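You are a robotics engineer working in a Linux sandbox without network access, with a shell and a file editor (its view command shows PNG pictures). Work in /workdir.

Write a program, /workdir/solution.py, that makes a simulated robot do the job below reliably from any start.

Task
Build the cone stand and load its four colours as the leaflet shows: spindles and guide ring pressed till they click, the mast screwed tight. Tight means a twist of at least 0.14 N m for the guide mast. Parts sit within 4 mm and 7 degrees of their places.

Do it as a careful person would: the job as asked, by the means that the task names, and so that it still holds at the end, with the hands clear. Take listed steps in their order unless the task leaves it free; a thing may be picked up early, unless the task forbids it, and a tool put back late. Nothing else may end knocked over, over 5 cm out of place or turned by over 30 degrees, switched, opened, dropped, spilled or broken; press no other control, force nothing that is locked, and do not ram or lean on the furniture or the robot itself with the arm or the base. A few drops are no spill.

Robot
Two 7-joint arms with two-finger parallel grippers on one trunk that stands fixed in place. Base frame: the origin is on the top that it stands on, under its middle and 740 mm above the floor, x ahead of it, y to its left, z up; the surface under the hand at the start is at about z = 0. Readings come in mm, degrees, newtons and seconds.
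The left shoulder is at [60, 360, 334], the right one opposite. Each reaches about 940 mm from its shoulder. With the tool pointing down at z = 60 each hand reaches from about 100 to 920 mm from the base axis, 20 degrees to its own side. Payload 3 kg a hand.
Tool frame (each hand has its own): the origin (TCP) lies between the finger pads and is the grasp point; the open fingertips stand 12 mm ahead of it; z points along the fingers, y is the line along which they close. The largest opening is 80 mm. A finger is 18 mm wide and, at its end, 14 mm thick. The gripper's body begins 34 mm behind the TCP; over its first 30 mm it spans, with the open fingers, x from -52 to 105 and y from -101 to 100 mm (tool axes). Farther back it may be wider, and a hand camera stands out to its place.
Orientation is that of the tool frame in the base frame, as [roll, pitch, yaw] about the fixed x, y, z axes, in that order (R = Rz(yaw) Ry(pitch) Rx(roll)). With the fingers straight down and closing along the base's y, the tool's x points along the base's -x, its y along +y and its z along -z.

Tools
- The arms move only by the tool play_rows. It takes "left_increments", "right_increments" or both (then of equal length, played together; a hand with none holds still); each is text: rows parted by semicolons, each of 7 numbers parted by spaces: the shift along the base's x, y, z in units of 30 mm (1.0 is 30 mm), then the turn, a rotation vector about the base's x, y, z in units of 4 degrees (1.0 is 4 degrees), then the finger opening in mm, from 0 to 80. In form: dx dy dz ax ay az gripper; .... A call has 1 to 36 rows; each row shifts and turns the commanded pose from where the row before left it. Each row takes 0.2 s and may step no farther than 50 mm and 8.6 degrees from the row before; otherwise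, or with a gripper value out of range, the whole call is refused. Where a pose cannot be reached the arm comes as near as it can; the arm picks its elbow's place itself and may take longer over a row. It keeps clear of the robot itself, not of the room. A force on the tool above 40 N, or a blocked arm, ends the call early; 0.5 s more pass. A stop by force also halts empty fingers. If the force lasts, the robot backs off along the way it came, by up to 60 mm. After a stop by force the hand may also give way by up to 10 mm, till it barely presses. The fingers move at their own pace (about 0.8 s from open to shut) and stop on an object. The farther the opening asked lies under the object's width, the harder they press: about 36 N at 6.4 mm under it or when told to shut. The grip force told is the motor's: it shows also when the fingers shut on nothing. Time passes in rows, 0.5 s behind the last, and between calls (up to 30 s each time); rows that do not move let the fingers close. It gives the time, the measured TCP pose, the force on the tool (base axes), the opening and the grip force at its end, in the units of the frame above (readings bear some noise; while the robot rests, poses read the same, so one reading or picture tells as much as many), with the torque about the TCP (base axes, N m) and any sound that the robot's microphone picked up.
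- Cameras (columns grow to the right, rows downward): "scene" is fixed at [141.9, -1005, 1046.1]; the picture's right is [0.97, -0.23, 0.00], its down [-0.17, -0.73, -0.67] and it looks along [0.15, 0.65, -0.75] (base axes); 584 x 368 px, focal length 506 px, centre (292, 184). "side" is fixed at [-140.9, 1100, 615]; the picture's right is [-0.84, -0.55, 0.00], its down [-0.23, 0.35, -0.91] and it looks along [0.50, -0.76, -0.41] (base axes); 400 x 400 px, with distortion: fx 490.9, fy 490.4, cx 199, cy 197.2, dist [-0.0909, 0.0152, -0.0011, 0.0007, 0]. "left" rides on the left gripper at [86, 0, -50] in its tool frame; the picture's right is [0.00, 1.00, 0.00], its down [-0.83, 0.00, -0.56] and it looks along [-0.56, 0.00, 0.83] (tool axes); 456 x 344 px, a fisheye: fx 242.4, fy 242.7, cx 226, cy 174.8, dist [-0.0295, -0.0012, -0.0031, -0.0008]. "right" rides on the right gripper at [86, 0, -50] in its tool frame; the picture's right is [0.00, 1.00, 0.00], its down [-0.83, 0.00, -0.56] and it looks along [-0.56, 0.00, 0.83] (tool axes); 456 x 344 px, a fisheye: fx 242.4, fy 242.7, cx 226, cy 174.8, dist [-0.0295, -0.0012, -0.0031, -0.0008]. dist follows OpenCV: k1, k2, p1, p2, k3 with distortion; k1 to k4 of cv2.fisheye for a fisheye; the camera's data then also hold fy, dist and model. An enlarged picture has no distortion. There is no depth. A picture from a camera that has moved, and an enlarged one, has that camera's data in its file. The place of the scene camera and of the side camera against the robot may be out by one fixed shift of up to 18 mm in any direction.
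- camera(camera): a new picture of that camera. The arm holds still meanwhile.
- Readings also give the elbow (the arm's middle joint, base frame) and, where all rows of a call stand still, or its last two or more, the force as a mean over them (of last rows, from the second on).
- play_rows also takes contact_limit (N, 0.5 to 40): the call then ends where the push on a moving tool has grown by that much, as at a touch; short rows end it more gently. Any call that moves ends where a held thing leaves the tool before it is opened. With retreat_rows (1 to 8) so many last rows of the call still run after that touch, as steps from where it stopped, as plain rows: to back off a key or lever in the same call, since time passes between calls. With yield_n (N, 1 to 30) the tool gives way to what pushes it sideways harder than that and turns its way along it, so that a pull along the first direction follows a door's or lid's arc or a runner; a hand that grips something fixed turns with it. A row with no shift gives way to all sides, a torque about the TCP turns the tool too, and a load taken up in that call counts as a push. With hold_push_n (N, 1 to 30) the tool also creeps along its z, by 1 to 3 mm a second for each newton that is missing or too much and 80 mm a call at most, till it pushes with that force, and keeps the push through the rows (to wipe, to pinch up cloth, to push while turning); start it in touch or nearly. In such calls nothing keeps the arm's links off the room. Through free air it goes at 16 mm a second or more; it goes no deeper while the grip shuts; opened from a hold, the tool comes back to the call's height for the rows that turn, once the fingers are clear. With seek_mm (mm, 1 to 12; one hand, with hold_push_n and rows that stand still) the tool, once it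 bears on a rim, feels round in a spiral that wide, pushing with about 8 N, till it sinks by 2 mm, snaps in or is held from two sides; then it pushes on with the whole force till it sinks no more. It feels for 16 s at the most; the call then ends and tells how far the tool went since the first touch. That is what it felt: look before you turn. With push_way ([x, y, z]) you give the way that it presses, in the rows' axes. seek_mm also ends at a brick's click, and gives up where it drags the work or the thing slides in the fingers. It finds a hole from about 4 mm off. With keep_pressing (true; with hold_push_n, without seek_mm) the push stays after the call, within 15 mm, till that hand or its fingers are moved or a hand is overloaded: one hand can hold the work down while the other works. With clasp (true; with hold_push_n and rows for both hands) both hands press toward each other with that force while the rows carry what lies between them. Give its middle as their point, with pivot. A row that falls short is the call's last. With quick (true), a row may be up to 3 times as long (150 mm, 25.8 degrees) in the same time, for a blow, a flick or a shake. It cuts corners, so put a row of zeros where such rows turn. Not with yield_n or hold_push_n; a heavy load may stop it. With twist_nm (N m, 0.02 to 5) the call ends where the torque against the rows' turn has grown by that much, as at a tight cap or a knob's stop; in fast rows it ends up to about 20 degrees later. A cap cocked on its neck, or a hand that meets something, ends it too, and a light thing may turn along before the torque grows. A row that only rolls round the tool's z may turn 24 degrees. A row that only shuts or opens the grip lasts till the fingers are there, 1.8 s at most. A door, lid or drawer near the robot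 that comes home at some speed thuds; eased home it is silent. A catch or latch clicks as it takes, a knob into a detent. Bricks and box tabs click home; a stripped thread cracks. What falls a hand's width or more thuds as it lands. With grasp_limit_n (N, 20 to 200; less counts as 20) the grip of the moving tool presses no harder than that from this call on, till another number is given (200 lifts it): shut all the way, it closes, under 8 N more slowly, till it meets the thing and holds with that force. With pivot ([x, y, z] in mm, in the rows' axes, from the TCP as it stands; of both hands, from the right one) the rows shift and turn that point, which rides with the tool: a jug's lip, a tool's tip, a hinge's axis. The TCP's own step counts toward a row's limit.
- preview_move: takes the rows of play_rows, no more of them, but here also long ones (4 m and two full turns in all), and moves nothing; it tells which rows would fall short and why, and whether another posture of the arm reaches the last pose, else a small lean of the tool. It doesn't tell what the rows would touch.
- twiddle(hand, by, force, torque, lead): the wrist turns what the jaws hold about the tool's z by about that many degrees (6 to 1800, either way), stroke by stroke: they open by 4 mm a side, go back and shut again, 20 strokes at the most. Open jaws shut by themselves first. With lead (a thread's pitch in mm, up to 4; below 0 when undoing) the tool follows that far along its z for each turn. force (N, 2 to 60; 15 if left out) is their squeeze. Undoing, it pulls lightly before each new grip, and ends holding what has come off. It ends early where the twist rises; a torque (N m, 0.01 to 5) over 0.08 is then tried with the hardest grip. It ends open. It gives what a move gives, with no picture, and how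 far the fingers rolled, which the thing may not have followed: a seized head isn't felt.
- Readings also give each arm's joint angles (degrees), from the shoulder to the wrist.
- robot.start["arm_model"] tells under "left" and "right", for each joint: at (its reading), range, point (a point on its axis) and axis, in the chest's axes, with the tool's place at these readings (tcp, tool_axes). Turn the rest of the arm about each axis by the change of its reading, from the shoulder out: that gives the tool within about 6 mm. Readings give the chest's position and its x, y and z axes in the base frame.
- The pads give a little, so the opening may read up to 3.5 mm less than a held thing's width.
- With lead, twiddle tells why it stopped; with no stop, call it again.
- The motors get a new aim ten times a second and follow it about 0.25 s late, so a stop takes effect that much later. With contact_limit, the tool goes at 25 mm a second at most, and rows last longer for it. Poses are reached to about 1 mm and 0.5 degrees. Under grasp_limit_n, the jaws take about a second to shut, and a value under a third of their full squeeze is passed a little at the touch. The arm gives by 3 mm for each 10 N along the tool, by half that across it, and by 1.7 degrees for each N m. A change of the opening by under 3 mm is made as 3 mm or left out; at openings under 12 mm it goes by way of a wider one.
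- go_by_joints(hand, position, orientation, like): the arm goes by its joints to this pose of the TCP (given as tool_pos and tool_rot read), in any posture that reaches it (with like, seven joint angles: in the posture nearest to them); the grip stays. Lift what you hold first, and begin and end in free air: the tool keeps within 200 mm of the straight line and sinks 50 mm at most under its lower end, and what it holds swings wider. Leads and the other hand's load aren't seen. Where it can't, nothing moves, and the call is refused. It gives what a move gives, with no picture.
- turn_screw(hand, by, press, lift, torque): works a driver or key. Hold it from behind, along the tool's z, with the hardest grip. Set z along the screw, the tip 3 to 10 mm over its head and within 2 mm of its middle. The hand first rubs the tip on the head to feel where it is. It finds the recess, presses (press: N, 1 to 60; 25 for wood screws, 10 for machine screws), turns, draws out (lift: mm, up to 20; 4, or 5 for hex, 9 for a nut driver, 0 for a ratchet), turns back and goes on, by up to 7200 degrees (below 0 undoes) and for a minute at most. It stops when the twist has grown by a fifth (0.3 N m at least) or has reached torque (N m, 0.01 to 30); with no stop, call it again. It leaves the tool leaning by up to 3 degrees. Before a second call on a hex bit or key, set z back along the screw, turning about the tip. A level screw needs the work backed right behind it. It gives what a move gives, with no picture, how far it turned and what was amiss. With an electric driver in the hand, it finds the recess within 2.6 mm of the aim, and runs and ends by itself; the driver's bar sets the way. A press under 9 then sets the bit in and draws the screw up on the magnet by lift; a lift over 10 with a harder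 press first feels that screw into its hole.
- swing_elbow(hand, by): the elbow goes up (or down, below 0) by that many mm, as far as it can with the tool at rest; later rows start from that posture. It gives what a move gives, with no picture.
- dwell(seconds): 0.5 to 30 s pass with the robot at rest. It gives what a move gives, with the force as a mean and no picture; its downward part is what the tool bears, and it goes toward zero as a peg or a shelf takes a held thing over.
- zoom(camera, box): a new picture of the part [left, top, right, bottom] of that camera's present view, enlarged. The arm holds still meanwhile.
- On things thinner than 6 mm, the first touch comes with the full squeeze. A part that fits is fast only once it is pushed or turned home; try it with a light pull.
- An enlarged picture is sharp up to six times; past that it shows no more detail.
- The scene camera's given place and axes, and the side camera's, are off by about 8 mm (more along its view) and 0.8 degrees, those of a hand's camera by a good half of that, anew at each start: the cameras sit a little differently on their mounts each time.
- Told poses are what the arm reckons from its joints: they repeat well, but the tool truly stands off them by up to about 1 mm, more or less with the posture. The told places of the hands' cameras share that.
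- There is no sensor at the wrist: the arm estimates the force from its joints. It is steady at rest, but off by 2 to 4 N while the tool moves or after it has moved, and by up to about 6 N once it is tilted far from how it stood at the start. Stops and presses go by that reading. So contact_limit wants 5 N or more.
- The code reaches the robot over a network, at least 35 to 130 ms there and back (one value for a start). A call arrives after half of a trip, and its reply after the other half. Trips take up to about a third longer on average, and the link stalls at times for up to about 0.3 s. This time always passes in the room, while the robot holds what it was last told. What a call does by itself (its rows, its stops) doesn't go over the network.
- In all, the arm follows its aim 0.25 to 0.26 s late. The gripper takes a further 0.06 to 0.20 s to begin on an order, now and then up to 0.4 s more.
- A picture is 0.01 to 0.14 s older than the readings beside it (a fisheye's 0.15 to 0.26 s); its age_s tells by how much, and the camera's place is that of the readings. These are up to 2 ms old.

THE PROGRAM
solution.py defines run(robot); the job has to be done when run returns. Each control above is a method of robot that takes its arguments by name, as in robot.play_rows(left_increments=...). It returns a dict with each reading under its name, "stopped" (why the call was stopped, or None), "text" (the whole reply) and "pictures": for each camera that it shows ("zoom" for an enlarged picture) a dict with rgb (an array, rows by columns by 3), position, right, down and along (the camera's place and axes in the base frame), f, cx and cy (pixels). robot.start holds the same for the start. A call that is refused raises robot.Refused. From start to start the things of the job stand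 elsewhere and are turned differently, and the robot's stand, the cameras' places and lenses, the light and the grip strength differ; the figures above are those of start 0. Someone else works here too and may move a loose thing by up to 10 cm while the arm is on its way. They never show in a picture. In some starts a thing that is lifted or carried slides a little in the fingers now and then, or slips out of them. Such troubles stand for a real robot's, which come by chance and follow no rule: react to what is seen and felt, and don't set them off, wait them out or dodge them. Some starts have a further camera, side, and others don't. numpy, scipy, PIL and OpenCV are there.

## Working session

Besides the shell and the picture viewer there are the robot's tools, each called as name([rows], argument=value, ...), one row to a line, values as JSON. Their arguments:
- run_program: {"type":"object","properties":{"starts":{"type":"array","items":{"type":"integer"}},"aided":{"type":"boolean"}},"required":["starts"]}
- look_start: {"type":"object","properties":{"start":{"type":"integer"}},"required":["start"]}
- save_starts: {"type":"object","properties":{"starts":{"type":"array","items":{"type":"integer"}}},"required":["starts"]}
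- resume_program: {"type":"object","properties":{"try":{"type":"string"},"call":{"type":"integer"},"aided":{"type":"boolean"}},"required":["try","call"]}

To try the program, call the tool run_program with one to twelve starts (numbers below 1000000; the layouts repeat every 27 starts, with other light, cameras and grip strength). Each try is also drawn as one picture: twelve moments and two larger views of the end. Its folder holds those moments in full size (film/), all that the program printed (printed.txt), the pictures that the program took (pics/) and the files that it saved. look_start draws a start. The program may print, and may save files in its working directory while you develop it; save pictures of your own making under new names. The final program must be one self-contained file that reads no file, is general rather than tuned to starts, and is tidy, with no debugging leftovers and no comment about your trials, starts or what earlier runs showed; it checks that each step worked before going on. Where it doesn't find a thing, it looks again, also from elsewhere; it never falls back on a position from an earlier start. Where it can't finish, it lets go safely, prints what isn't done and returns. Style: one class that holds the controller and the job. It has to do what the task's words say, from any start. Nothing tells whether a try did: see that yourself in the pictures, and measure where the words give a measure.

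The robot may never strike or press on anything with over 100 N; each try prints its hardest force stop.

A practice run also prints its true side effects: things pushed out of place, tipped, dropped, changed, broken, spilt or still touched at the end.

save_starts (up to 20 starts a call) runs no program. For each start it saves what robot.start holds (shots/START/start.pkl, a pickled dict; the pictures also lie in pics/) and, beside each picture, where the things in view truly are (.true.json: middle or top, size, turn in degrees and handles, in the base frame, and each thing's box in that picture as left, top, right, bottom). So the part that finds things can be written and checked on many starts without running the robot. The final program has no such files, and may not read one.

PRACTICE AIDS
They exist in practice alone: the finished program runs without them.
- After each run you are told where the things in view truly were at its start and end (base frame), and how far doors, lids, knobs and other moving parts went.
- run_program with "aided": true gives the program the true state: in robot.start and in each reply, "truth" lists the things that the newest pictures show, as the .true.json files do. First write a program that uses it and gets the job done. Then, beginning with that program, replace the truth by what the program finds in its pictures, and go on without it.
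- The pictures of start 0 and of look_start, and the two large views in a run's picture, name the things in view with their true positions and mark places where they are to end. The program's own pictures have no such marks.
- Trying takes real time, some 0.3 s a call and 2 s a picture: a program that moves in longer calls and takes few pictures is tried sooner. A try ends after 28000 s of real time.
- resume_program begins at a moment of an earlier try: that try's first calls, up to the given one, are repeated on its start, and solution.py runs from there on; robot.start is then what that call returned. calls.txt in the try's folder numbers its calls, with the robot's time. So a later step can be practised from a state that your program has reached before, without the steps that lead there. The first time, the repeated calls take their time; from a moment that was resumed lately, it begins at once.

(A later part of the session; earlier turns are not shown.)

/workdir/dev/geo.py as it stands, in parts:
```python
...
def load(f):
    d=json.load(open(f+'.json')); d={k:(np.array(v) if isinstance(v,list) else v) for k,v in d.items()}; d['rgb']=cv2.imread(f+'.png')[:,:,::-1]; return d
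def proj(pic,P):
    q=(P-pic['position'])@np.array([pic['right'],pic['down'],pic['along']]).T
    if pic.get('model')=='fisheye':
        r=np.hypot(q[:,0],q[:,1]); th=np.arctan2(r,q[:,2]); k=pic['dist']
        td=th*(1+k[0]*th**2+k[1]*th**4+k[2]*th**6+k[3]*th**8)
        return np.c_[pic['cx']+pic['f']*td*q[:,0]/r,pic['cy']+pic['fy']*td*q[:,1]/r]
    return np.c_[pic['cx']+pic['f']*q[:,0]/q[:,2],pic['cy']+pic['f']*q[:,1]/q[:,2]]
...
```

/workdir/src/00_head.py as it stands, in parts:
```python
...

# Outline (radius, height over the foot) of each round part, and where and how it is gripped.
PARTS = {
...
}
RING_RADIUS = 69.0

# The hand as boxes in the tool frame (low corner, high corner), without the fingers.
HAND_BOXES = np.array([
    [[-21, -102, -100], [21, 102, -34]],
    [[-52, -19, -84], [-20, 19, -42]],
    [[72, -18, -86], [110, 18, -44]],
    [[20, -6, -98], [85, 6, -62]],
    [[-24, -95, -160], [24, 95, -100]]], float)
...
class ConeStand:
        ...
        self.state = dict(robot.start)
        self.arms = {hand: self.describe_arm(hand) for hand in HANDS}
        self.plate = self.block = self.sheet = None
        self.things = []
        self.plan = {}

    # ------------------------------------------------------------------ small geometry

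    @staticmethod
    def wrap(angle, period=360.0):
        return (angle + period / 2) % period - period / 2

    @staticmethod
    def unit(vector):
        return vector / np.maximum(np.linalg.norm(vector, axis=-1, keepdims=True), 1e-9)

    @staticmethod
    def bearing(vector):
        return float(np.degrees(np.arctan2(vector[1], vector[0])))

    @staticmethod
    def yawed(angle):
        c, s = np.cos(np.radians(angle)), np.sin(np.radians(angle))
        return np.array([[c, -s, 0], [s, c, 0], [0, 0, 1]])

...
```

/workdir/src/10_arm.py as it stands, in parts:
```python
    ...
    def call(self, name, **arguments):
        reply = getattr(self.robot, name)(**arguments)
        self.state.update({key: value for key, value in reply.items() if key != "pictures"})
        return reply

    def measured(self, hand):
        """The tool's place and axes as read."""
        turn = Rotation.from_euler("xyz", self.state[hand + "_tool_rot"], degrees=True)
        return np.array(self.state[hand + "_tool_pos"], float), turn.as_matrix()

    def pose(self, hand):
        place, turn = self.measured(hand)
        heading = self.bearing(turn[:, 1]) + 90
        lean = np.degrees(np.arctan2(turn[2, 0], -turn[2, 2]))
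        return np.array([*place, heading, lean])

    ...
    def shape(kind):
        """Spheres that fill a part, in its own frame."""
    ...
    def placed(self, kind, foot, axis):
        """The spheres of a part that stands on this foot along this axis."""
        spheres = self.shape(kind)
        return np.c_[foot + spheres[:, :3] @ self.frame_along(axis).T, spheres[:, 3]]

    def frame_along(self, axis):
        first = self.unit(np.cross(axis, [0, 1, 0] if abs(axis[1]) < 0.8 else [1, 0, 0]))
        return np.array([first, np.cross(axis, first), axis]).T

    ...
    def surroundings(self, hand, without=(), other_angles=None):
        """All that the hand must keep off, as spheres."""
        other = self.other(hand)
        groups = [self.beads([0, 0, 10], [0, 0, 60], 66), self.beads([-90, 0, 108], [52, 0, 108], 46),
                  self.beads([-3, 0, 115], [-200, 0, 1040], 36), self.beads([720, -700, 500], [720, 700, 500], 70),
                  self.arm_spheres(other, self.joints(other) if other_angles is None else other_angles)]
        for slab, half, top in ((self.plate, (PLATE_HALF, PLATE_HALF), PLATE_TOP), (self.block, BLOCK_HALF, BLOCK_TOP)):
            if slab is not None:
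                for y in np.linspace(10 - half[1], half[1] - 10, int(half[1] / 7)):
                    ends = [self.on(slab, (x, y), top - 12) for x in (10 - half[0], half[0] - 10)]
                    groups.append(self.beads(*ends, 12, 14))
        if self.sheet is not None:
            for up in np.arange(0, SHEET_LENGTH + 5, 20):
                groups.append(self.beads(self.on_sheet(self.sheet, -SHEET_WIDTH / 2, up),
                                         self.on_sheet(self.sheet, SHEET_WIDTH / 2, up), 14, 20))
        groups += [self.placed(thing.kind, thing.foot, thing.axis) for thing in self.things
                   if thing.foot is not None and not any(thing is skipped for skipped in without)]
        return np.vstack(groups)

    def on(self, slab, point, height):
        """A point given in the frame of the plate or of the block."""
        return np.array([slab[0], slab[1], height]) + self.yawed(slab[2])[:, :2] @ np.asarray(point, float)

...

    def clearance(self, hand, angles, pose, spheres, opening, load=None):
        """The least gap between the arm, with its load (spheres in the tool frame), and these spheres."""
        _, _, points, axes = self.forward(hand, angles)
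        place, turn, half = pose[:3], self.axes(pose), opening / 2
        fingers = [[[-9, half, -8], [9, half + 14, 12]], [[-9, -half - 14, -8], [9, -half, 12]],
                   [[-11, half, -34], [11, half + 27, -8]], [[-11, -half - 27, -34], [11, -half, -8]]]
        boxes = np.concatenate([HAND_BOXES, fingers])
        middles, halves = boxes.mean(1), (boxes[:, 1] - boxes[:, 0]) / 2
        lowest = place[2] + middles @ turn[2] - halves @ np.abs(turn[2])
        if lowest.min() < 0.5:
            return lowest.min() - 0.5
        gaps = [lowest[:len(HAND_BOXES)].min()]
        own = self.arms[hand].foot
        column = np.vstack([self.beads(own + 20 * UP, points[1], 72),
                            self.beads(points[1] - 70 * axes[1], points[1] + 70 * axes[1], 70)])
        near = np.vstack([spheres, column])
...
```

View /workdir/dev/m0.png

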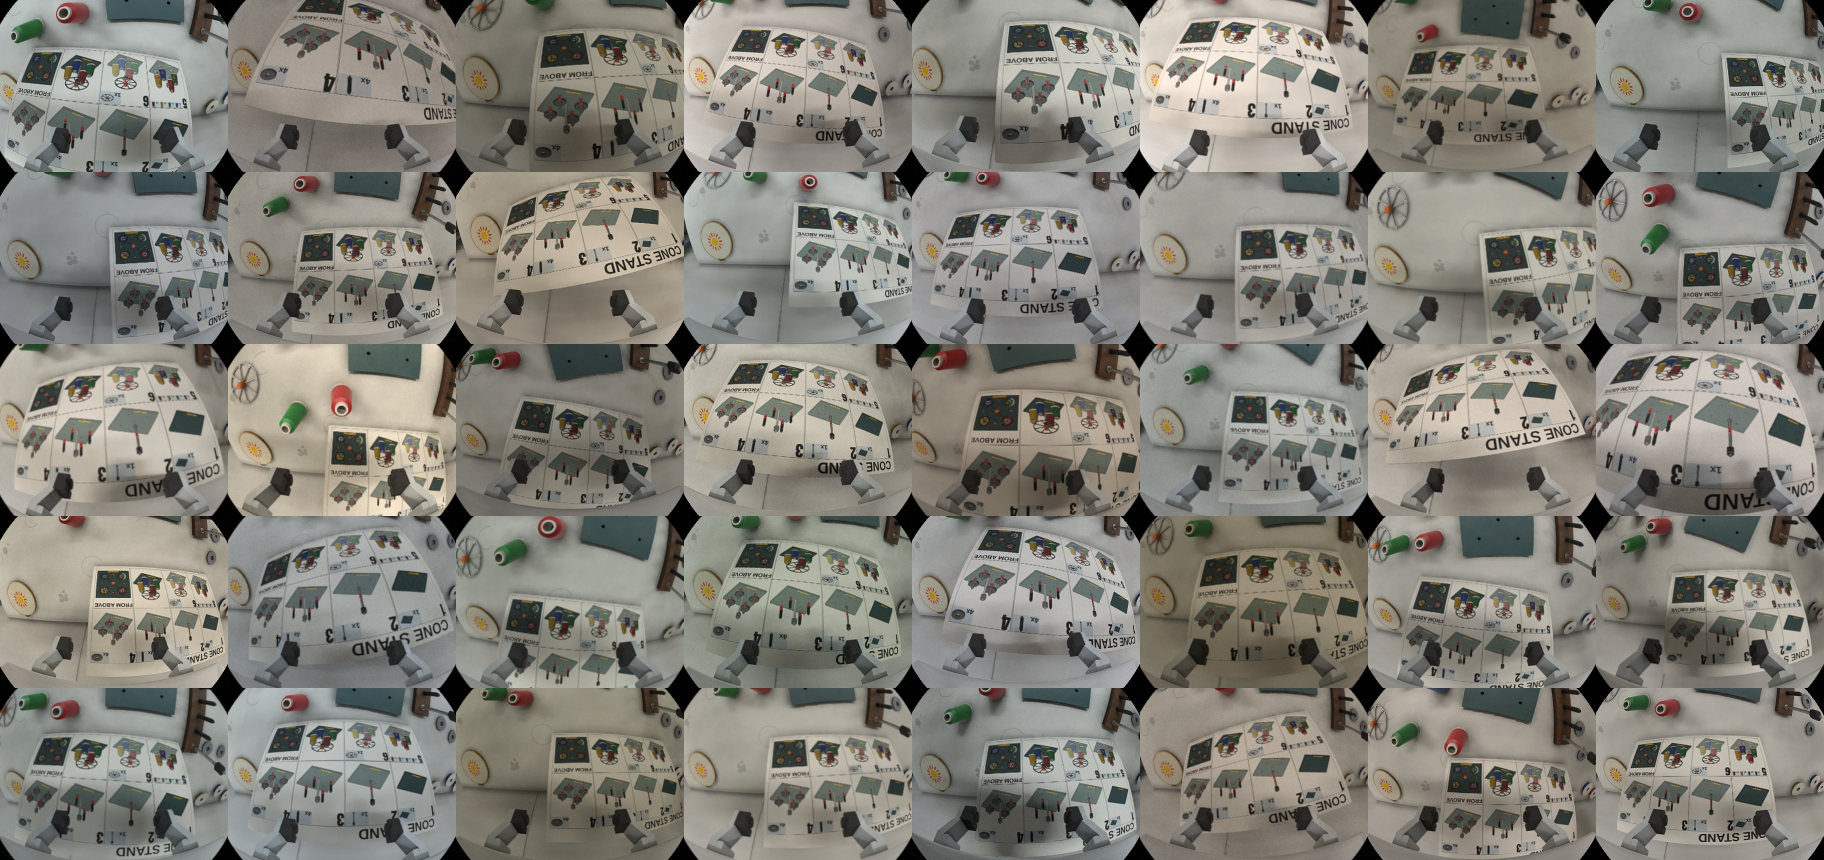

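```bash
cd /workdir; cat > dev/col2.py <<'E'
import sys,pickle,numpy as np,cv2
sys.path.insert(0,'dev')
from geo import *
for s in (1,6):
    d=pickle.load(open(f'runs/014_start{s}/data.pkl','rb'))
    for e in d['data'][:2]:
        p={k:(np.array(v) if isinstance(v,list) else v) for k,v in e['pic'].items()}
        im=p['rgb'].astype(np.float32); c=im[20:220,80:380].reshape(-1,3); w=np.median(c[c.sum(1)>np.median(c.sum(1))],0)
        im=cv2.blur(im,(3,3))/w
        hsv=cv2.cvtColor(im,cv2.COLOR_RGB2HSV)
        print(s,e['hand'],w)
        for t in d['truth']:
            c=np.array(t['centre']); n=t['name']
            if 'pad' in n: P=c+[18,0,4]
            elif 'embroidery' in n: v=p['position']-c; v[2]=0; P=c+v/np.linalg.norm(v)*20+[0,0,20]
            elif 'ring' in n: P=c+[0,0,13]
            elif 'base' in n: P=c+[25,0,7]
            elif 'block' in n: P=c+[25,18,10]
            elif 'cone spindle' in n: P=c+[0,0,10]
            elif 'mast' in n: P=c+[0,0,50]
            else: continue
            u=proj(p,P[None])[0].round().astype(int)
            if 0<=u[0]<456 and 0<=u[1]<344: print('  ',n,im[u[1],u[0]].round(2),hsv[u[1],u[0]].round(2))
E
python dev/col2.py | cut -c1-90
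```

```text
1 right [146. 139. 131.]
   cone stand base [0.37 0.47 0.5 ] [194.34   0.27   0.5 ]
   felt pad [0.47 0.47 0.49] [2.4603e+02 4.0000e-02 4.9000e-01]
   red embroidery cone [0.82 0.33 0.35] [357.93   0.6    0.82]
   yellow embroidery cone [0.63 0.53 0.22] [46.09  0.65  0.63]
   felt pad [0.64 0.64 0.67] [2.3788e+02 5.0000e-02 6.7000e-01]
   green embroidery cone [0.42 0.65 0.46] [130.49   0.36   0.65]
   blue embroidery cone [0.35 0.43 0.72] [226.44   0.51   0.72]
   cone spindle [0.21 0.2  0.21] [2.7931e+02 4.0000e-02 2.1000e-01]
   cone spindle [0.15 0.15 0.15] [2.9628e+02 3.0000e-02 1.5000e-01]
   cone spindle [0.18 0.18 0.18] [1.8666e+02 1.0000e-02 1.8000e-01]
   cone spindle [0.19 0.19 0.19] [2.794e+01 2.000e-02 1.900e-01]
   guide mast [0.22 0.22 0.24] [2.2741e+02 8.0000e-02 2.4000e-01]
   guide ring [1.11 0.6  0.31] [21.85  0.72  1.11]
   spindle block [0.42 0.35 0.29] [25.12  0.31  0.42]
1 left [126. 119. 111.]
   cone stand base [0.34 0.45 0.48] [191.22   0.3    0.48]
   felt pad [0.62 0.63 0.66] [2.3206e+02 6.0000e-02 6.6000e-01]
   red embroidery cone [0.7  0.18 0.21] [356.06   0.74   0.7 ]
   felt pad [0.62 0.63 0.65] [2.1768e+02 6.0000e-02 6.5000e-01]
   yellow embroidery cone [0.79 0.64 0.16] [45.33  0.8   0.79]
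   felt pad [0.6  0.61 0.63] [2.3144e+02 5.0000e-02 6.3000e-01]
   green embroidery cone [0.19 0.46 0.23] [128.04   0.59   0.46]
   felt pad [0.57 0.57 0.6 ] [2.4204e+02 4.0000e-02 6.0000e-01]
   blue embroidery cone [0.18 0.3  0.62] [223.78   0.71   0.62]
   cone spindle [0.17 0.17 0.15] [41.63  0.11  0.17]
   cone spindle [0.19 0.19 0.2 ] [2.7661e+02 5.0000e-02 2.0000e-01]
   cone spindle [0.24 0.24 0.25] [2.2741e+02 4.0000e-02 2.5000e-01]
   cone spindle [0.2  0.2  0.21] [2.7853e+02 4.0000e-02 2.1000e-01]
   guide mast [0.19 0.19 0.19] [2.0944e+02 2.0000e-02 1.9000e-01]
   spindle block [0.38 0.28 0.22] [20.46  0.42  0.38]
6 right [149. 143. 129.]
   cone stand base [0.35 0.46 0.48] [191.16   0.27   0.48]
   felt pad [0.84 0.84 0.85] [2.5753e+02 1.0000e-02 8.5000e-01]
   red embroidery cone [0.85 0.3  0.32] [358.1    0.64   0.85]
   yellow embroidery cone [0.7  0.59 0.2 ] [46.71  0.72  0.7 ]
   felt pad [0.97 0.96 0.97] [3.1563e+02 1.0000e-02 9.7000e-01]
   green embroidery cone [0.28 0.52 0.31] [128.22   0.46   0.52]
   felt pad [1.04 1.03 1.03] [2.95 0.01 1.04]
   blue embroidery cone [0.19 0.28 0.52] [224.67   0.63   0.52]
   cone spindle [0.37 0.37 0.36] [2.484e+01 2.000e-02 3.700e-01]
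   cone spindle [0.26 0.26 0.25] [37.84  0.04  0.26]
   cone spindle [0.32 0.31 0.3 ] [33.08  0.06  0.32]
   cone spindle [0.41 0.4  0.39] [39.4   0.05  0.41]
   guide ring [1.11 0.68 0.47] [19.59  0.58  1.11]
   spindle block [0.75 0.7  0.67] [19.4   0.11  0.75]
6 left [132. 169. 179.]
   cone stand base [0.32 0.44 0.46] [191.47   0.32   0.46]
   felt pad [0.6  0.61 0.64] [2.1861e+02 7.0000e-02 6.4000e-01]
   red embroidery cone [0.7  0.2  0.23] [357.2    0.71   0.7 ]
   felt pad [0.65 0.67 0.69] [2.1308e+02 7.0000e-02 6.9000e-01]
   yellow embroidery cone [0.82 0.67 0.18] [46.22  0.79  0.82]
   felt pad [0.62 0.64 0.67] [2.2056e+02 7.0000e-02 6.7000e-01]
   green embroidery cone [0.2  0.5  0.27] [134.95   0.6    0.5 ]
   felt pad [0.63 0.65 0.68] [2.1531e+02 7.0000e-02 6.8000e-01]
   blue embroidery cone [0.18 0.3  0.58] [222.37   0.7    0.58]
   cone spindle [0.2  0.21 0.21] [1.9027e+02 5.0000e-02 2.1000e-01]
   cone spindle [0.26 0.27 0.29] [2.1056e+02 1.1000e-01 2.9000e-01]
   cone spindle [0.25 0.27 0.29] [2.0269e+02 1.4000e-01 2.9000e-01]
   cone spindle [0.2  0.22 0.23] [2.064e+02 1.300e-01 2.300e-01]
   guide mast [0.21 0.23 0.25] [2.0688e+02 1.6000e-01 2.5000e-01]
   spindle block [0.39 0.31 0.25] [25.23  0.36  0.39]
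```

```bash
cd /workdir; cat > src/30_see.py <<'E'

    # ------------------------------------------------------------------ pictures

    def look(self, hand, point=None, radius=None):
        """A view from a hand's camera: all that it sees, or enlarged round a point."""
        if point is None:
            return self.view(hand, self.call("camera", camera=hand)["pictures"][hand])
        arm, (place, turn) = self.arms[hand], self.measured(hand)
        whole = SimpleNamespace(lens=arm.lens, eye=place + turn @ arm.mount[0], axes=turn @ arm.mount[1])
        half = max(38.0, arm.lens["f"] * np.arctan(radius / np.linalg.norm(point - whole.eye)))
        size = np.array(arm.lens["rgb"].shape[1::-1])
        half = min(half, size.min() / 2)
        middle = np.clip(self.project(whole, point), half, size - half)
        box = [int(value) for value in (*(middle - half), *(middle + half))]
        return self.view(hand, self.call("zoom", camera=hand, box=box)["pictures"]["zoom"])

    def view(self, hand, picture):
        arm, rgb = self.arms[hand], picture["rgb"].astype(np.float32)
        if arm.white is None:
            pixels = rgb[20:220, 80:-80].reshape(-1, 3)
            arm.white = np.median(pixels[pixels.sum(1) > np.median(pixels.sum(1))], axis=0)
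        colour = cv2.GaussianBlur(rgb, (0, 0), 0.8) / arm.white
        colour /= np.percentile(colour[20:220, 80:-80].min(2), 80)
        view = SimpleNamespace(hand=hand, lens=picture, tool=self.measured(hand), opening=self.state[hand + "_width"],
                               hsv=cv2.cvtColor(colour, cv2.COLOR_RGB2HSV), tone=np.log(rgb + 15), slopes={})
        view.eye, view.axes = self.camera_place(view, arm.camera_error)
        return view

    @staticmethod
    def camera_place(view, error):
        """The camera's place and axes, put right by its error (shift, turn) in the tool frame."""
        lens, turn = view.lens, view.tool[1]
        axes = np.array([lens["right"], lens["down"], lens["along"]]).T
        return (np.array(lens["position"]) + turn @ error[:3],
                Rotation.from_rotvec(turn @ error[3:], degrees=True).as_matrix() @ axes)

    @staticmethod
    def project(view, points):
        lens, local = view.lens, (points - view.eye) @ view.axes
        if lens.get("model") == "fisheye":
            aside = np.maximum(np.linalg.norm(local[..., :2], axis=-1), 1e-9)
            angle = np.minimum(np.arctan2(aside, local[..., 2]), 1.5)
            scale = angle * np.polyval([*lens["dist"][::-1], 1], angle ** 2) / aside
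        else:
            scale = 1 / np.maximum(local[..., 2], 1e-3)
        return local[..., :2] * scale[..., None] * [lens["f"], lens.get("fy", lens["f"])] + [lens["cx"], lens["cy"]]

    @staticmethod
    def sample(image, pixels):
        pixels = np.clip(pixels, -1e4, 1e4).astype(np.float32)
        return cv2.remap(image, pixels[..., 0], pixels[..., 1], cv2.INTER_LINEAR)

    def tint(self, view, name):
        """How well each pixel has this colour, from 0 to 1."""
        hue, slack, saturation, brightness = TINTS[name]
        off = np.abs(self.wrap(view.hsv[..., 0] - hue))
        return (np.interp(off, (slack / 2, slack), (1, 0)) * np.interp(view.hsv[..., 1], saturation, (0, 1, 1, 0))
                * np.interp(view.hsv[..., 2], brightness, (0, 1, 1, 0))).astype(np.float32)

    def in_sight(self, view, points):
        """Which points lie in the picture, with no finger before them."""
        pixels, (place, turn) = self.project(view, points), view.tool
        seen = np.all((pixels > 3) & (pixels < np.array(view.tone.shape[1::-1]) - 4), axis=-1)
        eye = (view.eye - place) @ turn
        rays = (points - view.eye) @ turn
        rays = np.where(np.abs(rays) < 1e-9, 1e-9, rays)
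        for low, high in self.hand_boxes(view.opening)[[0, -4, -3, -2, -1]]:
            first, second = (low - eye) / rays, (high - eye) / rays
            enters, leaves = np.minimum(first, second).max(-1), np.maximum(first, second).min(-1)
            seen &= ~((enters < leaves) & (enters > 0) & (enters < 1))
        return seen

    def unhidden(self, view, points, without=()):
        """Which points are in sight, with no known part before them."""
        seen = self.in_sight(view, points)
        spheres = self.standing(without)
        if len(spheres):
            rays, offsets = points - view.eye, spheres[:, :3] - view.eye
            share = np.clip(rays @ offsets.T / (rays ** 2).sum(1)[:, None], 0, 1)
            apart = np.linalg.norm(share[..., None] * rays[:, None] - offsets, axis=2)
            seen &= ~np.any((apart < spheres[:, 3]) & (share < 0.98), axis=1)
        return seen

    def spots(self, view, tint, height, half, yaws=(0,), count=4):
        """The best places (x, y, yaw) for a patch of a colour at a height: a disc, or a rectangle of two halves."""
        step = 2.0
        xs, ys = (np.arange(low, high, step) for low, high in TABLE)
        ground = np.stack([*np.meshgrid(xs, ys, indexing="ij"), np.full((len(xs), len(ys)), height)], axis=-1)
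        chart = self.sample(self.tint(view, tint), self.project(view, ground)) * self.in_sight(view, ground)
        reach = np.arange(-int(np.linalg.norm(half) / step + 8), int(np.linalg.norm(half) / step + 8) + 1) * step
        patch = np.stack(np.meshgrid(reach, reach, indexing="ij"), axis=-1)
        scores = []
        for yaw in yaws:
            outside = (np.linalg.norm(patch, axis=-1) - half if np.isscalar(half)
                       else (np.abs(patch @ self.yawed(yaw)[:2, :2]) - half).max(-1))
            inner, band = outside <= 0, (outside > 3) & (outside < 14)
            scores.append(cv2.filter2D(chart.astype(np.float32), -1, inner / inner.sum() - 0.8 * band / band.sum()))
        best, which, found = np.max(scores, axis=0), np.argmax(scores, axis=0), []
        while len(found) < count and best.max() > 0.08:
            i, j = np.unravel_index(best.argmax(), best.shape)
            found.append(np.array([xs[i], ys[j], yaws[which[i, j]]], float))
            cv2.circle(best, (int(j), int(i)), int(max(1.4 * np.min(half), 20) / step), 0, -1)
        return found

    # ------------------------------------------------------------------ fitting edges

    def edge_strength(self, view, points, directions, blur):
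        """How clearly the picture has an edge along each direction at each point, from 0 to 1."""
        blur = round(1.2 * 1.4 ** max(0, round(np.log(blur / 1.2) / np.log(1.4))), 2)
        if blur not in view.slopes:
            soft = cv2.GaussianBlur(view.tone, (0, 0), blur) * (0.31 * np.hypot(blur, 1.0))
            view.slopes[blur] = cv2.Sobel(soft, -1, 1, 0), cv2.Sobel(soft, -1, 0, 1)
        pixels = self.project(view, points)
        along = self.unit(self.project(view, points + 0.1 * directions) - pixels)
        across_x, across_y = (self.sample(slope, pixels) for slope in view.slopes[blur])
        cos, sin = along[..., :1], along[..., 1:]
        strength = np.maximum(np.linalg.norm(across_y * cos - across_x * sin, axis=-1)
                              - np.linalg.norm(across_x * cos + across_y * sin, axis=-1), 0)
        return strength / (strength + 0.1)

    def match(self, view, edges, pivot, freedoms):
        """Moves model edges (point, direction) onto the picture's.

        Each freedom is the largest shift and turn about the pivot that is tried, as six numbers.
        Returns the shift, the turn and how well the edges then fit, from 0 to 1.
        """
        if len(edges) < 8:
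            return np.zeros(3), np.eye(3), 0.0
        freedoms = np.array(freedoms, float)

        def moved(amounts):
            twists = amounts @ freedoms
            turns = Rotation.from_rotvec(twists[:, 3:], degrees=True).as_matrix().transpose(0, 2, 1)
            return pivot + twists[:, None, :3] + (edges[:, :3] - pivot) @ turns, edges[:, 3:] @ turns

        def scores(amounts, blur):
            return self.edge_strength(view, *moved(amounts), blur).mean(1)

        size = len(freedoms)
        pixels = self.project(view, edges[:, :3])
        across = self.unit(self.project(view, edges[:, :3] + 0.1 * edges[:, 3:]) - pixels)[:, ::-1] * [1, -1]
        sway = ((self.project(view, moved(0.01 * np.eye(size))[0]) - pixels) * across).sum(-1) * 100
        spans = np.maximum(np.sqrt((sway ** 2).mean(1)), 1.0)
        coarse = max(1.2, (np.prod(2 * spans) / 1500) ** (1 / size))
        grid = np.array(list(itertools.product(*(np.linspace(-1, 1, 2 * int(np.ceil(span / coarse)) + 1)
                                                 for span in spans))))
        values, vectors = np.linalg.eigh(sway @ sway.T / len(edges))
        around = np.array(list(itertools.product((0, -1, 1), repeat=size))) @ (vectors / np.sqrt(values + 4)).T
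        ranking, best = scores(grid, 0.9 * coarse), (-1.0, None)
        for _ in range(4):
            amounts, step = grid[ranking.argmax()], coarse / 1.5
            ranking[np.abs((grid - amounts) * spans).max(1) < 2.5 * coarse] = -1
            while step > 0.12:
                trials = np.clip(amounts + step * around, -1, 1)
                results = scores(trials, max(1.2, step))
                amounts = trials[results.argmax()]
                step *= 0.5 if results.argmax() == 0 else 0.93
            best = max(best, (results.max(), amounts), key=lambda entry: entry[0])
        twist = best[1] @ freedoms
        return twist[:3], Rotation.from_rotvec(twist[3:], degrees=True).as_matrix(), float(best[0])

    @staticmethod
    def level_freedoms(shift, turn=0.0, lift=0.0):
        rows = [[shift, 0, 0, 0, 0, 0], [0, shift, 0, 0, 0, 0], [0, 0, lift, 0, 0, 0], [0, 0, 0, 0, 0, turn]]
        return [row for row in rows if any(row)]

    def line(self, start, end, count):
        """Edge points (point, direction) on a line."""
        start, end = np.asarray(start, float), np.asarray(end, float)
        shares = (np.arange(count)[:, None] + 0.5) / count
        return np.c_[start + shares * (end - start), np.tile(self.unit(end - start), (count, 1))]

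    @staticmethod
    def circle(middle, radius, count):
        """Edge points on a level circle."""
        angles = 2 * np.pi * np.arange(count) / count
        cos, sin, zero = np.cos(angles), np.sin(angles), np.zeros(count)
        return np.c_[middle + radius * np.c_[cos, sin, zero], -sin, cos, zero]

    def slab_edges(self, slab, half, top, eye):
        corners = np.array([[1, 1], [-1, 1], [-1, -1], [1, -1]]) * half
        edges = []
        for first, second in zip(corners, np.roll(corners, -1, axis=0)):
            count = int(np.linalg.norm(second - first) / 8)
            middle = self.on(slab, (first + second) / 2, 0)
            faces_eye = (eye - middle)[:2] @ (middle - slab)[:2] > 0
            edges += [self.line(self.on(slab, first, z), self.on(slab, second, z), count)
                      for z in ((top, 0) if faces_eye else (top,))]
        return np.vstack(edges)

    def part_edges(self, kind, foot, axis, eye):
        """The rims and flanks of a round part that show from the eye."""
        part, frame = PARTS[kind], self.frame_along(axis)
        outline, local = np.array(part["outline"], float), (eye - foot) @ frame
        edges = [self.circle(z * UP, radius, int(12 + 1.4 * radius)) for radius, z in part["rims"]]
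        for (r0, z0), (r1, z1) in zip(outline, outline[1:]):
            share = (r0 + (r1 - r0) * (local[2] - z0) / max(z1 - z0, 1e-9)) / np.linalg.norm(local[:2])
            if z1 - z0 > 4 and abs(share) < 1:
                for angle in np.arctan2(local[1], local[0]) + np.array([1, -1]) * np.arccos(share):
                    out = np.array([np.cos(angle), np.sin(angle), 0])
                    edges.append(self.line(r0 * out + z0 * UP, r1 * out + z1 * UP, int(np.clip((z1 - z0) / 2.5, 2, 20))))
        edges = np.vstack(edges)
        rays = edges[:, None, :3] + np.geomspace(1, 190, 45)[:, None] * self.unit(local - edges[:, :3])[:, None]
        solid = np.interp(rays[..., 2], outline[:, 1], outline[:, 0], left=0, right=0)
        edges = edges[~np.any(np.linalg.norm(rays[..., :2], axis=2) < solid - 0.25, axis=1)]
        return np.c_[foot + edges[:, :3] @ frame.T, edges[:, 3:] @ frame.T]

    def fit_part(self, view, thing, foot, axis, freedoms, pivot=None, hidden_below=0.0):
        """The foot and axis of a part near a guess, and how well its edges fit."""
        pivot = foot if pivot is None else pivot
        for scale in (1.0, 0.25):
            edges = self.part_edges(thing.kind, foot, axis, view.eye)
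            edges = edges[self.unhidden(view, edges[:, :3], [thing]) & (edges[:, 2] >= hidden_below - 0.1)]
            shift, turn, score = self.match(view, edges, pivot, scale * np.array(freedoms, float))
            foot, axis, pivot = pivot + shift + turn @ (foot - pivot), turn @ axis, pivot + shift
        return foot, axis, score

    def fit_slab(self, view, slab, edges, shift, turn):
        edges = edges[self.unhidden(view, edges[:, :3])]
        moved, turned, score = self.match(view, edges, self.on(slab, (0, 0), 0), self.level_freedoms(shift, turn))
        return slab + [*moved[:2], self.bearing(turned[:, 0])], score
E
python - <<'E'
import re
s=open('/workdir/src/00_head.py').read()
a=s.index('# Outline (radius'); b=s.index('RING_RADIUS')
s=s[:a]+'''TABLE = ((0.0, 820.0), (-680.0, 680.0))

# Each round part: its outline and the rims that show, as (radius, height over the foot), and its grip.
PARTS = {
    "mast": dict(outline=[(3.9, 0), (3.9, 11), (9, 11), (9, 14), (5, 14), (5, 137), (12, 137), (12, 161),
                          (4, 161), (4, 170.5), (3, 172)],
                 rims=[(9, 14), (12, 137), (12, 161), (4, 161), (3, 172)],
                 grip=151.0, width=24.0, opening=46.0, squeeze=0.0),
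    "spindle": dict(outline=[(3.9, 0), (3.9, 10), (8.5, 10), (8.5, 11.5), (7, 13), (7, 75), (4, 84)],
                    rims=[(8.5, 10), (4, 84)],
                    grip=58.0, width=14.0, opening=36.0, squeeze=0.0),
    "pad": dict(outline=[(28, 0), (28, 9)], rims=[(28, 0), (28, 9), (9, 9)],
                grip=4.5, width=56.0, opening=76.0, squeeze=50.0),
    "cone": dict(outline=[(28, 0), (28, 3), (21, 4), (21, 12), (26.3, 12), (19, 88), (12, 92), (12, 100)],
                 rims=[(28, 3), (26.3, 12), (19, 88), (12, 92), (12, 100), (8, 100)],
                 grip=76.0, width=42.0, opening=66.0, squeeze=0.0),
    "ring": dict(outline=[(11, 0), (11, 24), (9.5, 26)], rims=[(11, 0), (11, 24), (9.5, 26)],
                 grip=18.0, width=22.0, opening=44.0, squeeze=0.0),
}
'''+s[b:]
s=s.replace('''# The hand as boxes''','''# Colours beside the white table: hue, its slack, and the ramps (0, 1, 1, 0) of saturation and brightness.
VIVID, ANY = (0.25, 0.45, 2, 3), (0.1, 0.2, 20, 30)
TINTS = {
    "red": (357, 16, VIVID, ANY), "yellow": (46, 16, VIVID, ANY), "green": (130, 36, VIVID, ANY),
    "blue": (224, 22, VIVID, ANY), "orange": (21, 16, (0.4, 0.55, 2, 3), (0.5, 0.7, 20, 30)),
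    "teal": (190, 34, (0.08, 0.17, 0.5, 0.6), (0.05, 0.1, 0.62, 0.8)),
    "brown": (22, 24, (0.12, 0.25, 0.6, 0.7), (0.05, 0.1, 0.55, 0.7)),
    "felt": (0, 400, (-2, -1, 0.13, 0.2), (0.28, 0.4, 0.6, 1.0)),
    "black": (0, 400, (-2, -1, 0.17, 0.27), (-2, -1, 0.3, 0.45))}
COLOURS = ("red", "yellow", "green", "blue")

# The hand as boxes''')
open('/workdir/src/00_head.py','w').write(s)
s=open('/workdir/src/10_arm.py').read()
s=s.replace('''        groups += [self.placed(thing.kind, thing.foot, thing.axis) for thing in self.things
                   if thing.foot is not None and not any(thing is skipped for skipped in without)]
        return np.vstack(groups)
''','''        return np.vstack(groups + [self.standing(without)])

    def standing(self, without=()):
        """The spheres of the parts whose places are known."""
        return np.vstack([np.zeros((0, 4))] + [
            self.placed(thing.kind, thing.foot, thing.axis) for thing in self.things
            if thing.foot is not None and not any(thing is skipped for skipped in without)])
''')
s=s.replace('''        place, turn, half = pose[:3], self.axes(pose), opening / 2
        fingers = [[[-9, half, -8], [9, half + 14, 12]], [[-9, -half - 14, -8], [9, -half, 12]],
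                   [[-11, half, -34], [11, half + 27, -8]], [[-11, -half - 27, -34], [11, -half, -8]]]
        boxes = np.concatenate([HAND_BOXES, fingers])
''','''        place, turn, boxes = pose[:3], self.axes(pose), self.hand_boxes(opening)
''')
s=s.replace('''    def clearance(self''','''    @staticmethod
    def hand_boxes(opening):
        half = opening / 2
        return np.concatenate([HAND_BOXES, [
            [[-9, half, -8], [9, half + 14, 12]], [[-9, -half - 14, -8], [9, -half, 12]],
            [[-11, half, -34], [11, half + 27, -8]], [[-11, -half - 27, -34], [11, -half, -8]]]])

    def clearance(self''')
open('/workdir/src/10_arm.py','w').write(s)
E
cat > dev/off.py <<'E'
import sys,pickle,glob,numpy as np,cv2,time
from types import SimpleNamespace
from scipy.spatial.transform import Rotation
def build():
    src=''.join(open(f).read() for f in sorted(glob.glob('/workdir/src/*.py')))
    G={'__name__':'sol'}; exec(compile(src,'sol','exec'),G); return G
G=build()
def make(start):
    class Refused(Exception): pass
    return G['ConeStand'](SimpleNamespace(start=start,Refused=Refused))
def mkview(c,hand,pic,tool,width=80):
    c.state[hand+'_tool_pos']=tool[0]; c.state[hand+'_tool_rot']=Rotation.from_matrix(tool[1]).as_euler('xyz',degrees=True); c.state[hand+'_width']=width
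    return c.view(hand,pic)
def draw(c,v,edges,k=1.0,im=None,col=(0,255,0)):
    if im is None:
        im=cv2.resize(np.ascontiguousarray(v.lens['rgb'][:,:,::-1]),None,fx=k,fy=k,interpolation=cv2.INTER_CUBIC); im=(255*(im/255.)**0.65).astype(np.uint8)
    for u in c.project(v,edges[:,:3]):
        if np.abs(u).max()<2000: cv2.circle(im,tuple(((u+.5)*k*16-8).astype(int)),12,col,-1,cv2.LINE_AA,4)
    return im
def grid(ims,cols,out):
    H=max(i.shape[0] for i in ims); W=max(i.shape[1] for i in ims)
    ims=[cv2.copyMakeBorder(i,0,H-i.shape[0],0,W-i.shape[1],0) for i in ims]
    while len(ims)%cols: ims.append(ims[0]*0)
    cv2.imwrite(out,np.vstack([np.hstack(ims[r:r+cols]) for r in range(0,len(ims),cols)]))
UP=np.array([0,0,1.])
E
cat > dev/t1.py <<'E'
from off import *
from scipy.optimize import least_squares
np.set_printoptions(precision=2,suppress=True,linewidth=160)
H=np.vstack([[0,0],G['CORNERS']])
for s in (1,6):
    d=pickle.load(open(f'/workdir/runs/014_start{s}/data.pkl','rb')); c=make(d['start'])
    b=[t for t in d['truth'] if 'base' in t['name']][0]; print('truth',b['centre'],b['yaw']+90)
    for e in d['data'][:2]:
        v=mkview(c,e['hand'],e['pic'],e['tool']); t=time.time()
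        sp=c.spots(v,'teal',15,(95,95),range(0,90,10),2); 
        p,sc=c.fit_slab(v,sp[0],c.slab_edges(sp[0],(95,95),15,v.eye),15,10); print(e['hand'],sp,p,round(sc,2),round(time.time()-t,2))
    p[2]=c.wrap(p[2],90)
    for hand in ('left','right'):
        V=[];U=[]
        for e in d['data']:
            if e['tag']=='calib' and e['hand']==hand:
                v=mkview(c,hand,e['pic'],e['tool'])
                ed=np.vstack([c.slab_edges(p,(95,95),15,v.eye)]+[c.circle(c.on(p,h,15),4.2,16) for h in H])
                q,sc=c.fit_slab(v,p,ed,16,4); us=[];ss=[]
                for h in H:
                    m=c.on(q,h,15); sh,_,s2=c.match(v,c.circle(m,4.2,24),m,c.level_freedoms(6)); us.append(c.project(v,m+sh)); ss.append(s2)
                V.append(v);U.append(np.array(us)); print('  ',q,round(sc,2),np.array(ss))
        def res(x,idx):
            r=[]
            for i in idx:
                v=V[i]; v.eye,v.axes=c.camera_place(v,x[:6]); P=np.array([c.on(x[6:9],h,15) for h in H])
                r.append(((c.project(v,P)-U[i])*(np.linalg.norm(P-v.eye,axis=1)/v.lens['f'])[:,None]).ravel())
            return np.r_[np.concatenate(r),x[:3]*0.03,x[3:6]*0.3]
        for idx in (range(6),(0,1,3,4),(0,1,4),(1,2,3,4),(0,1,3,5)):
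            o=least_squares(res,np.r_[np.zeros(6),p],args=(idx,),loss='soft_l1',f_scale=.4)
            r=res(o.x,range(6))[:-6].reshape(6,5,2); print(hand,idx,o.x,np.sqrt((r**2).sum(2).mean(1)))
            if len(idx)==6: c.arms[hand].camera_error=o.x[:6]
    pickle.dump({h:c.arms[h].camera_error for h in c.arms},open(f'/tmp/cal{s}.pkl','wb'))
E
cd dev; python t1.py
```

```text
truth [326.0, 19.0, 8.0] 19.0
right [array([328.,  14.,  20.]), array([798., 328.,  10.])] [327.01  13.54  18.55] 0.86 0.76
left [array([326.,  24.,  20.]), array([810.,  68.,  80.])] [325.47  24.59  19.2 ] 0.86 0.58
   [329.21  23.44  19.15] 0.71 [0.91 0.94 0.9  0.95 0.92]
   [321.78  22.57  19.03] 0.66 [0.9  0.94 0.93 0.9  0.89]
   [329.99  21.69  19.12] 0.69 [0.92 0.94 0.92 0.93 0.94]
   [329.77  13.94  19.29] 0.69 [0.94 0.95 0.9  0.96 0.95]
   [324.18  14.88  18.93] 0.64 [0.94 0.95 0.95 0.96 0.95]
   [331.21  20.97  18.73] 0.6 [0.93 0.95 0.93 0.95 0.95]
left range(0, 6) [ -0.02  -4.22  -4.98  -0.07   0.1    0.3  326.16  18.15  18.79] [0.54 0.18 0.28 0.51 0.31 0.17]
left (0, 1, 3, 4) [ -0.56  -3.97  -5.2    0.03   0.23   0.2  326.17  18.27  18.95] [0.54 0.21 0.48 0.38 0.3  0.39]
left (0, 1, 4) [ -0.68  -3.83  -5.75  -0.15   0.31   0.65 325.75  18.04  18.41] [0.49 0.16 0.92 1.29 0.2  0.45]
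left (1, 2, 3, 4) [  0.87  -5.13  -4.71  -0.24  -0.11   0.08 326.1   18.19  18.98] [1.14 0.12 0.28 0.49 0.2  0.23]
left (0, 1, 3, 5) [ -0.18  -4.02  -4.99  -0.01   0.12   0.28 326.24  18.12  18.84] [0.53 0.17 0.34 0.43 0.46 0.21]
   [327.1   19.21  18.62] 0.88 [0.9  0.92 0.9  0.92 0.95]
   [326.93  17.87  18.64] 0.89 [0.91 0.9  0.94 0.89 0.93]
   [327.48  18.62  18.73] 0.88 [0.93 0.94 0.92 0.94 0.92]
   [325.25  18.74  18.48] 0.84 [0.94 0.94 0.89 0.96 0.95]
   [325.38  18.09  18.44] 0.88 [0.93 0.95 0.93 0.95 0.95]
   [325.81  19.11  18.84] 0.87 [0.92 0.94 0.9  0.95 0.93]
right range(0, 6) [ -0.07  -1.11  -0.71  -0.28   0.28  -0.01 325.96  18.31  18.55] [0.42 0.25 0.76 0.53 0.41 0.41]
right (0, 1, 3, 4) [ -0.7   -1.58  -1.19  -0.33   0.44  -0.08 325.86  18.3   18.55] [0.41 0.33 0.95 0.32 0.4  0.6 ]
right (0, 1, 4) [  0.81  -1.26   0.37  -0.34   0.02  -0.01 325.99  18.59  18.44] [0.44 0.19 0.99 1.07 0.17 0.45]
right (1, 2, 3, 4) [ -0.89  -0.27  -1.69  -0.14   0.52   0.09 326.02  18.22  18.45] [0.44 0.37 0.58 0.47 0.42 0.84]
right (0, 1, 3, 5) [  0.3   -1.01  -0.11  -0.04   0.2   -0.33 325.91  18.23  18.95] [0.43 0.17 1.25 0.24 0.87 0.23]
truth [362.0, 31.0, 8.0] -6.0
right [array([358.,  24.,  80.]), array([812., 294.,  70.])] [360.37  24.76  84.94] 0.84 0.59
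left [array([362.,  38.,  80.]), array([818.,  46.,  40.])] [361.79  37.7   83.76] 0.87 0.61
   [367.82  34.46  -6.19] 0.84 [0.92 0.93 0.91 0.95 0.92]
   [358.42  35.5   -6.12] 0.85 [0.91 0.93 0.92 0.92 0.9 ]
   [367.38  34.07  -6.47] 0.87 [0.92 0.93 0.93 0.92 0.93]
   [365.87  25.    -6.06] 0.83 [0.94 0.94 0.91 0.95 0.95]
   [358.23  27.53  -5.88] 0.84 [0.94 0.95 0.93 0.95 0.95]
   [368.9   29.96  -6.17] 0.84 [0.93 0.91 0.93 0.93 0.95]
left range(0, 6) [ -0.23  -4.87  -2.37   0.27   0.24  -0.06 362.72  30.39  -6.09] [0.43 0.7  0.7  0.24 1.07 0.41]
left (0, 1, 3, 4) [ -0.97  -3.31  -2.78   0.7    0.41  -0.25 362.69  30.55  -5.71] [0.43 0.51 0.94 0.44 0.8  1.01]
left (0, 1, 4) [ -3.36  -2.42  -3.74   0.62   0.92   0.21 362.16  30.91  -6.1 ] [0.5  0.39 2.02 1.92 0.32 2.29]
left (1, 2, 3, 4) [ -0.67  -6.09  -3.     0.12   0.37  -0.7  362.61  30.48  -5.5 ] [1.96 0.33 0.68 0.34 0.86 1.04]
left (0, 1, 3, 5) [ -0.56  -4.89  -2.1    0.28   0.25   0.05 362.52  30.14  -6.13] [0.44 0.26 0.85 0.23 1.71 0.36]
   [359.45  30.93  -5.69] 0.56 [0.9  0.92 0.89 0.91 0.94]
   [363.74  33.1   -5.19] 0.57 [0.9  0.92 0.93 0.87 0.92]
   [362.58  30.84  -5.58] 0.57 [0.92 0.93 0.91 0.93 0.92]
   [359.31  26.97  -5.59] 0.62 [0.94 0.92 0.89 0.94 0.95]
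   [364.28  29.3   -5.48] 0.62 [0.94 0.87 0.94 0.94 0.95]
   [360.04  27.47  -5.71] 0.48 [0.93 0.92 0.89 0.94 0.94]
right range(0, 6) [  3.51  -2.65  -7.95  -0.33   0.2    0.71 362.76  29.86  -6.35] [0.42 0.18 0.54 0.48 0.28 0.34]
right (0, 1, 3, 4) [  2.65  -3.82  -8.49  -0.58   0.39   0.72 362.61  29.81  -6.41] [0.4  0.19 0.85 0.25 0.28 0.76]
right (0, 1, 4) [  3.2   -2.83  -7.94  -0.41   0.23   0.77 362.77  29.9   -6.37] [0.4  0.14 0.59 0.61 0.18 0.4 ]
right (1, 2, 3, 4) [  3.44  -2.45  -8.14  -0.3    0.22   0.73 362.77  29.8   -6.42] [0.49 0.19 0.48 0.46 0.27 0.47]
right (0, 1, 3, 5) [  3.59  -2.54  -7.76  -0.17   0.2    0.48 362.59  29.81  -6.05] [0.41 0.12 0.85 0.27 0.62 0.3 ]
```

```bash
cd /workdir/dev; cat > t2.py <<'E'
from off import *
np.set_printoptions(precision=1,suppress=True,linewidth=160)
ims=[];ims2=[]
for s in (1,6):
    d=pickle.load(open(f'/workdir/runs/014_start{s}/data.pkl','rb')); c=make(d['start']); cal=pickle.load(open(f'/tmp/cal{s}.pkl','rb'))
    for h in cal: c.arms[h].camera_error=cal[h]
    T=d['truth']
    def near(p,name):
        L=[t for t in T if name in t['name']]; t=min(L,key=lambda t:np.linalg.norm(np.array(t['centre'][:2])-p[:2])); return p[:2]-t['centre'][:2]
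    for e in d['data'][:2]:
        v=mkview(c,e['hand'],e['pic'],e['tool']); im=draw(c,v,np.zeros((0,6)),1.8); t0=time.time()
        for sp in c.spots(v,'brown',20,(125,30),range(0,180,6),1):
            p,sc=c.fit_slab(v,sp,c.slab_edges(sp,(125,30),20,v.eye),15,6); print(e['hand'],'block',sp,p,round(sc,2),near(p,'block')); draw(c,v,c.slab_edges(p,(125,30),20,v.eye),1.8,im)
        for kind,tint,hgt,rad,n,name in [('cone',k,55,24,2,k) for k in G['COLOURS']]+[('ring','orange',20,12,2,'guide ring'),('pad','felt',9,27,8,'pad')]:
            out=[]
            for sp in c.spots(v,tint,hgt,rad,count=n):
                th=SimpleNamespace(kind=kind); f,a,sc=c.fit_part(v,th,np.array([*sp[:2],0]),UP,c.level_freedoms(25 if kind=='cone' else 12))
                out.append('%s %.2f'%(near(f,name),sc)); draw(c,v,c.part_edges(kind,f,a,v.eye),1.8,im)
            print('  ',kind,tint,' | '.join(out))
        ims.append(im); print(round(time.time()-t0,1),'s')
    for e in d['data']:
        if e['tag']=='hover':
            v=mkview(c,e['hand'],e['pic'],e['tool']); th=SimpleNamespace(kind=e['kind']); t0=time.time()
            f,a,sc=c.fit_part(v,th,e['foot']+[4,-3,0],UP,c.level_freedoms(10),hidden_below=20 if e['kind'] in('mast','spindle') else 0)
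            f2,a,sc2=c.fit_part(v,th,e['foot']+[4,-3,0],UP,c.level_freedoms(10,0,6),hidden_below=20 if e['kind'] in('mast','spindle') else 0)
            print(e['kind'],f-e['foot'],round(sc,2),f2-e['foot'],round(sc2,2),round(time.time()-t0,2)); ims2.append(draw(c,v,c.part_edges(e['kind'],f,a,v.eye),0.66))
grid(ims,2,'m0.png'); grid(ims2,6,'m1.png')
E
python t2.py
```

```text
right block [322. 178.   0.] [322.6 187.5  -0.9] 0.83 [ 0.6 -2.5]
   cone red [-0.4 -1.3] 0.84 | [135.5 335.9] 0.41
   cone yellow [-1.  -0.4] 0.79 | [ 83.  205.6] 0.33
   cone green [-1.6 -2.5] 0.83 | [133.2 223. ] 0.62
   cone blue [-0.7 -1.2] 0.84 | [227.1 137.4] 0.50
   ring orange [-2.7 -2.7] 0.78 | [295.  560.9] 0.50
   pad felt [  3.3 -14. ] 0.58 | [  7.4 -12.4] 0.57 | [ 15.1 -26.9] 0.47 | [  22.1 -529.6] 0.35 | [328.2  41.1] 0.66 | [ 269.1 -433.1] 0.47 | [ 291.  -418.7] 0.37 | [ 295.6 -377. ] 0.49
3.9 s
left block [322. 188.   0.] [320.4 188.1  -0.4] 0.89 [-1.6 -1.9]
   cone red [-2.8  7.8] 0.62 | [ 2.1 -3.1] 0.77
   cone yellow [ 3.7 15.8] 0.60 | [ -2. -10.] 0.81
   cone green [  0.9 -13.6] 0.60 | [15.8 71.2] 0.55
   cone blue [1.  7.8] 0.63 | [ 1. -3.] 0.80
   ring orange [318.  491.1] 0.64
   pad felt [-1.4 -3.7] 0.80 | [-0.4 -2.9] 0.73 | [-1.9 -3.4] 0.82 | [ 288.5 -516.1] 0.44 | [-0.4 -3.2] 0.78 | [ 266.5 -673.9] 0.45 | [ 298.  -686.8] 0.40 | [  44.6 -481.4] 0.35
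4.1 s
mast [ 2.7 -0.5  0. ] 0.78 [ 1.1 -0.7  2.1] 0.82 0.44
spindle [ 2.  -0.5  0. ] 0.66 [ 4.1 -0.4 -2.2] 0.67 0.18
spindle [ 1.9 -1.5  0. ] 0.67 [ 4.1 -1.5 -2.5] 0.68 0.21
spindle [ 2.2 -0.2  0. ] 0.65 [ 6.6 -0.5 -4.6] 0.66 0.19
spindle [-4.1 -8.4  0. ] 0.32 [12.4 -5.4  7.4] 0.37 0.21
pad [-0.2 -1.6  0. ] 0.72 [-0.2 -1.5  0.3] 0.72 0.3
pad [ 0.6 -0.   0. ] 0.66 [0.3 0.  0.2] 0.67 0.29
pad [-0.1 -1.5  0. ] 0.73 [-0.1 -1.6 -0.3] 0.74 0.31
cone [ 1.1 -0.3  0. ] 0.76 [ 0.3 -0.4  1.7] 0.78 0.5
cone [ 0.6 -1.   0. ] 0.71 [-0.5 -1.   1.9] 0.76 0.43
cone [ 1.  -0.1  0. ] 0.75 [ 0.8 -0.3  0.9] 0.76 0.5
right block [320. 186. 174.] [320.1 194.2 177. ] 0.82 [-0.9 -2.8]
   cone red [-0.9 -1.2] 0.82 | [109.9  68.4] 0.50
   cone yellow [-0.2 -1. ] 0.79 | [110.2 243.5] 0.35
   cone green [ 0.3 -1. ] 0.85
   cone blue [-0.3 -1.4] 0.81 | [-0.1 -1.6] 0.81
   ring orange [-2.3 -1.4] 0.75 | [316.4 208.7] 0.55
   pad felt [ -0.9 -16.6] 0.62 | [  1.4 -15. ] 0.61 | [ 260.6 -355.3] 0.37 | [220.5  63.2] 0.67 | [ 295.9 -359.7] 0.38 | [ 362.1 -759.5] 0.37 | [ 1.9 -6.7] 0.64 | [ 350.  -474.8] 0.40
4.1 s
left block [322. 196. 174.] [320.3 195.1 176.5] 0.89 [-0.7 -1.9]
   cone red [-2.1  5.8] 0.63 | [ 0.6 -3.3] 0.73
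   cone yellow [ 2.  12.8] 0.58 | [ -3.5 -12.4] 0.82
   cone green [3.1 9.8] 0.69 | [ 0.5 -8.4] 0.86
   cone blue [ 0.2 -2.5] 0.78 | [-0.1 -3.1] 0.78
   ring orange 
   pad felt [-0.7 -3.1] 0.83 | [-2.7 -3. ] 0.79 | [-0.3 -2.7] 0.80 | [-1.5 -2.9] 0.81 | [ -29.1 -174.7] 0.28 | [  41.8 -161.3] 0.30 | [ 259.4 -722.7] 0.51 | [  83.4 -228.3] 0.57
3.8 s
mast [ 1.1 -1.   0. ] 0.82 [ 0.7 -1.   0.6] 0.83 0.42
spindle [1.9 0.  0. ] 0.66 [-0.5  0.3  2.9] 0.68 0.2
spindle [ 1.6 -0.4  0. ] 0.66 [ 5.6 -0.5 -3.9] 0.67 0.21
spindle [ 2.2 -0.4  0. ] 0.66 [ 6.4 -0.7 -5.2] 0.69 0.2
spindle [14.7 -8.3  0. ] 0.34 [0.  2.7 6.6] 0.35 0.23
pad [1.1 0.5 0. ] 0.78 [1.1 0.4 0. ] 0.79 0.35
pad [1.9 0.5 0. ] 0.69 [1.1 0.4 0.9] 0.7 0.38
pad [ 1.9 -0.2  0. ] 0.74 [ 2.  -0.2  0.1] 0.74 0.35
cone [ 0.8 -0.2  0. ] 0.78 [ 0.5 -0.3  0.5] 0.78 0.49
cone [ 2.3 -0.1  0. ] 0.76 [ 1.9 -0.1  1. ] 0.77 0.54
cone [ 1.2 -0.2  0. ] 0.77 [ 0.3 -0.2  1.5] 0.79 0.42
```

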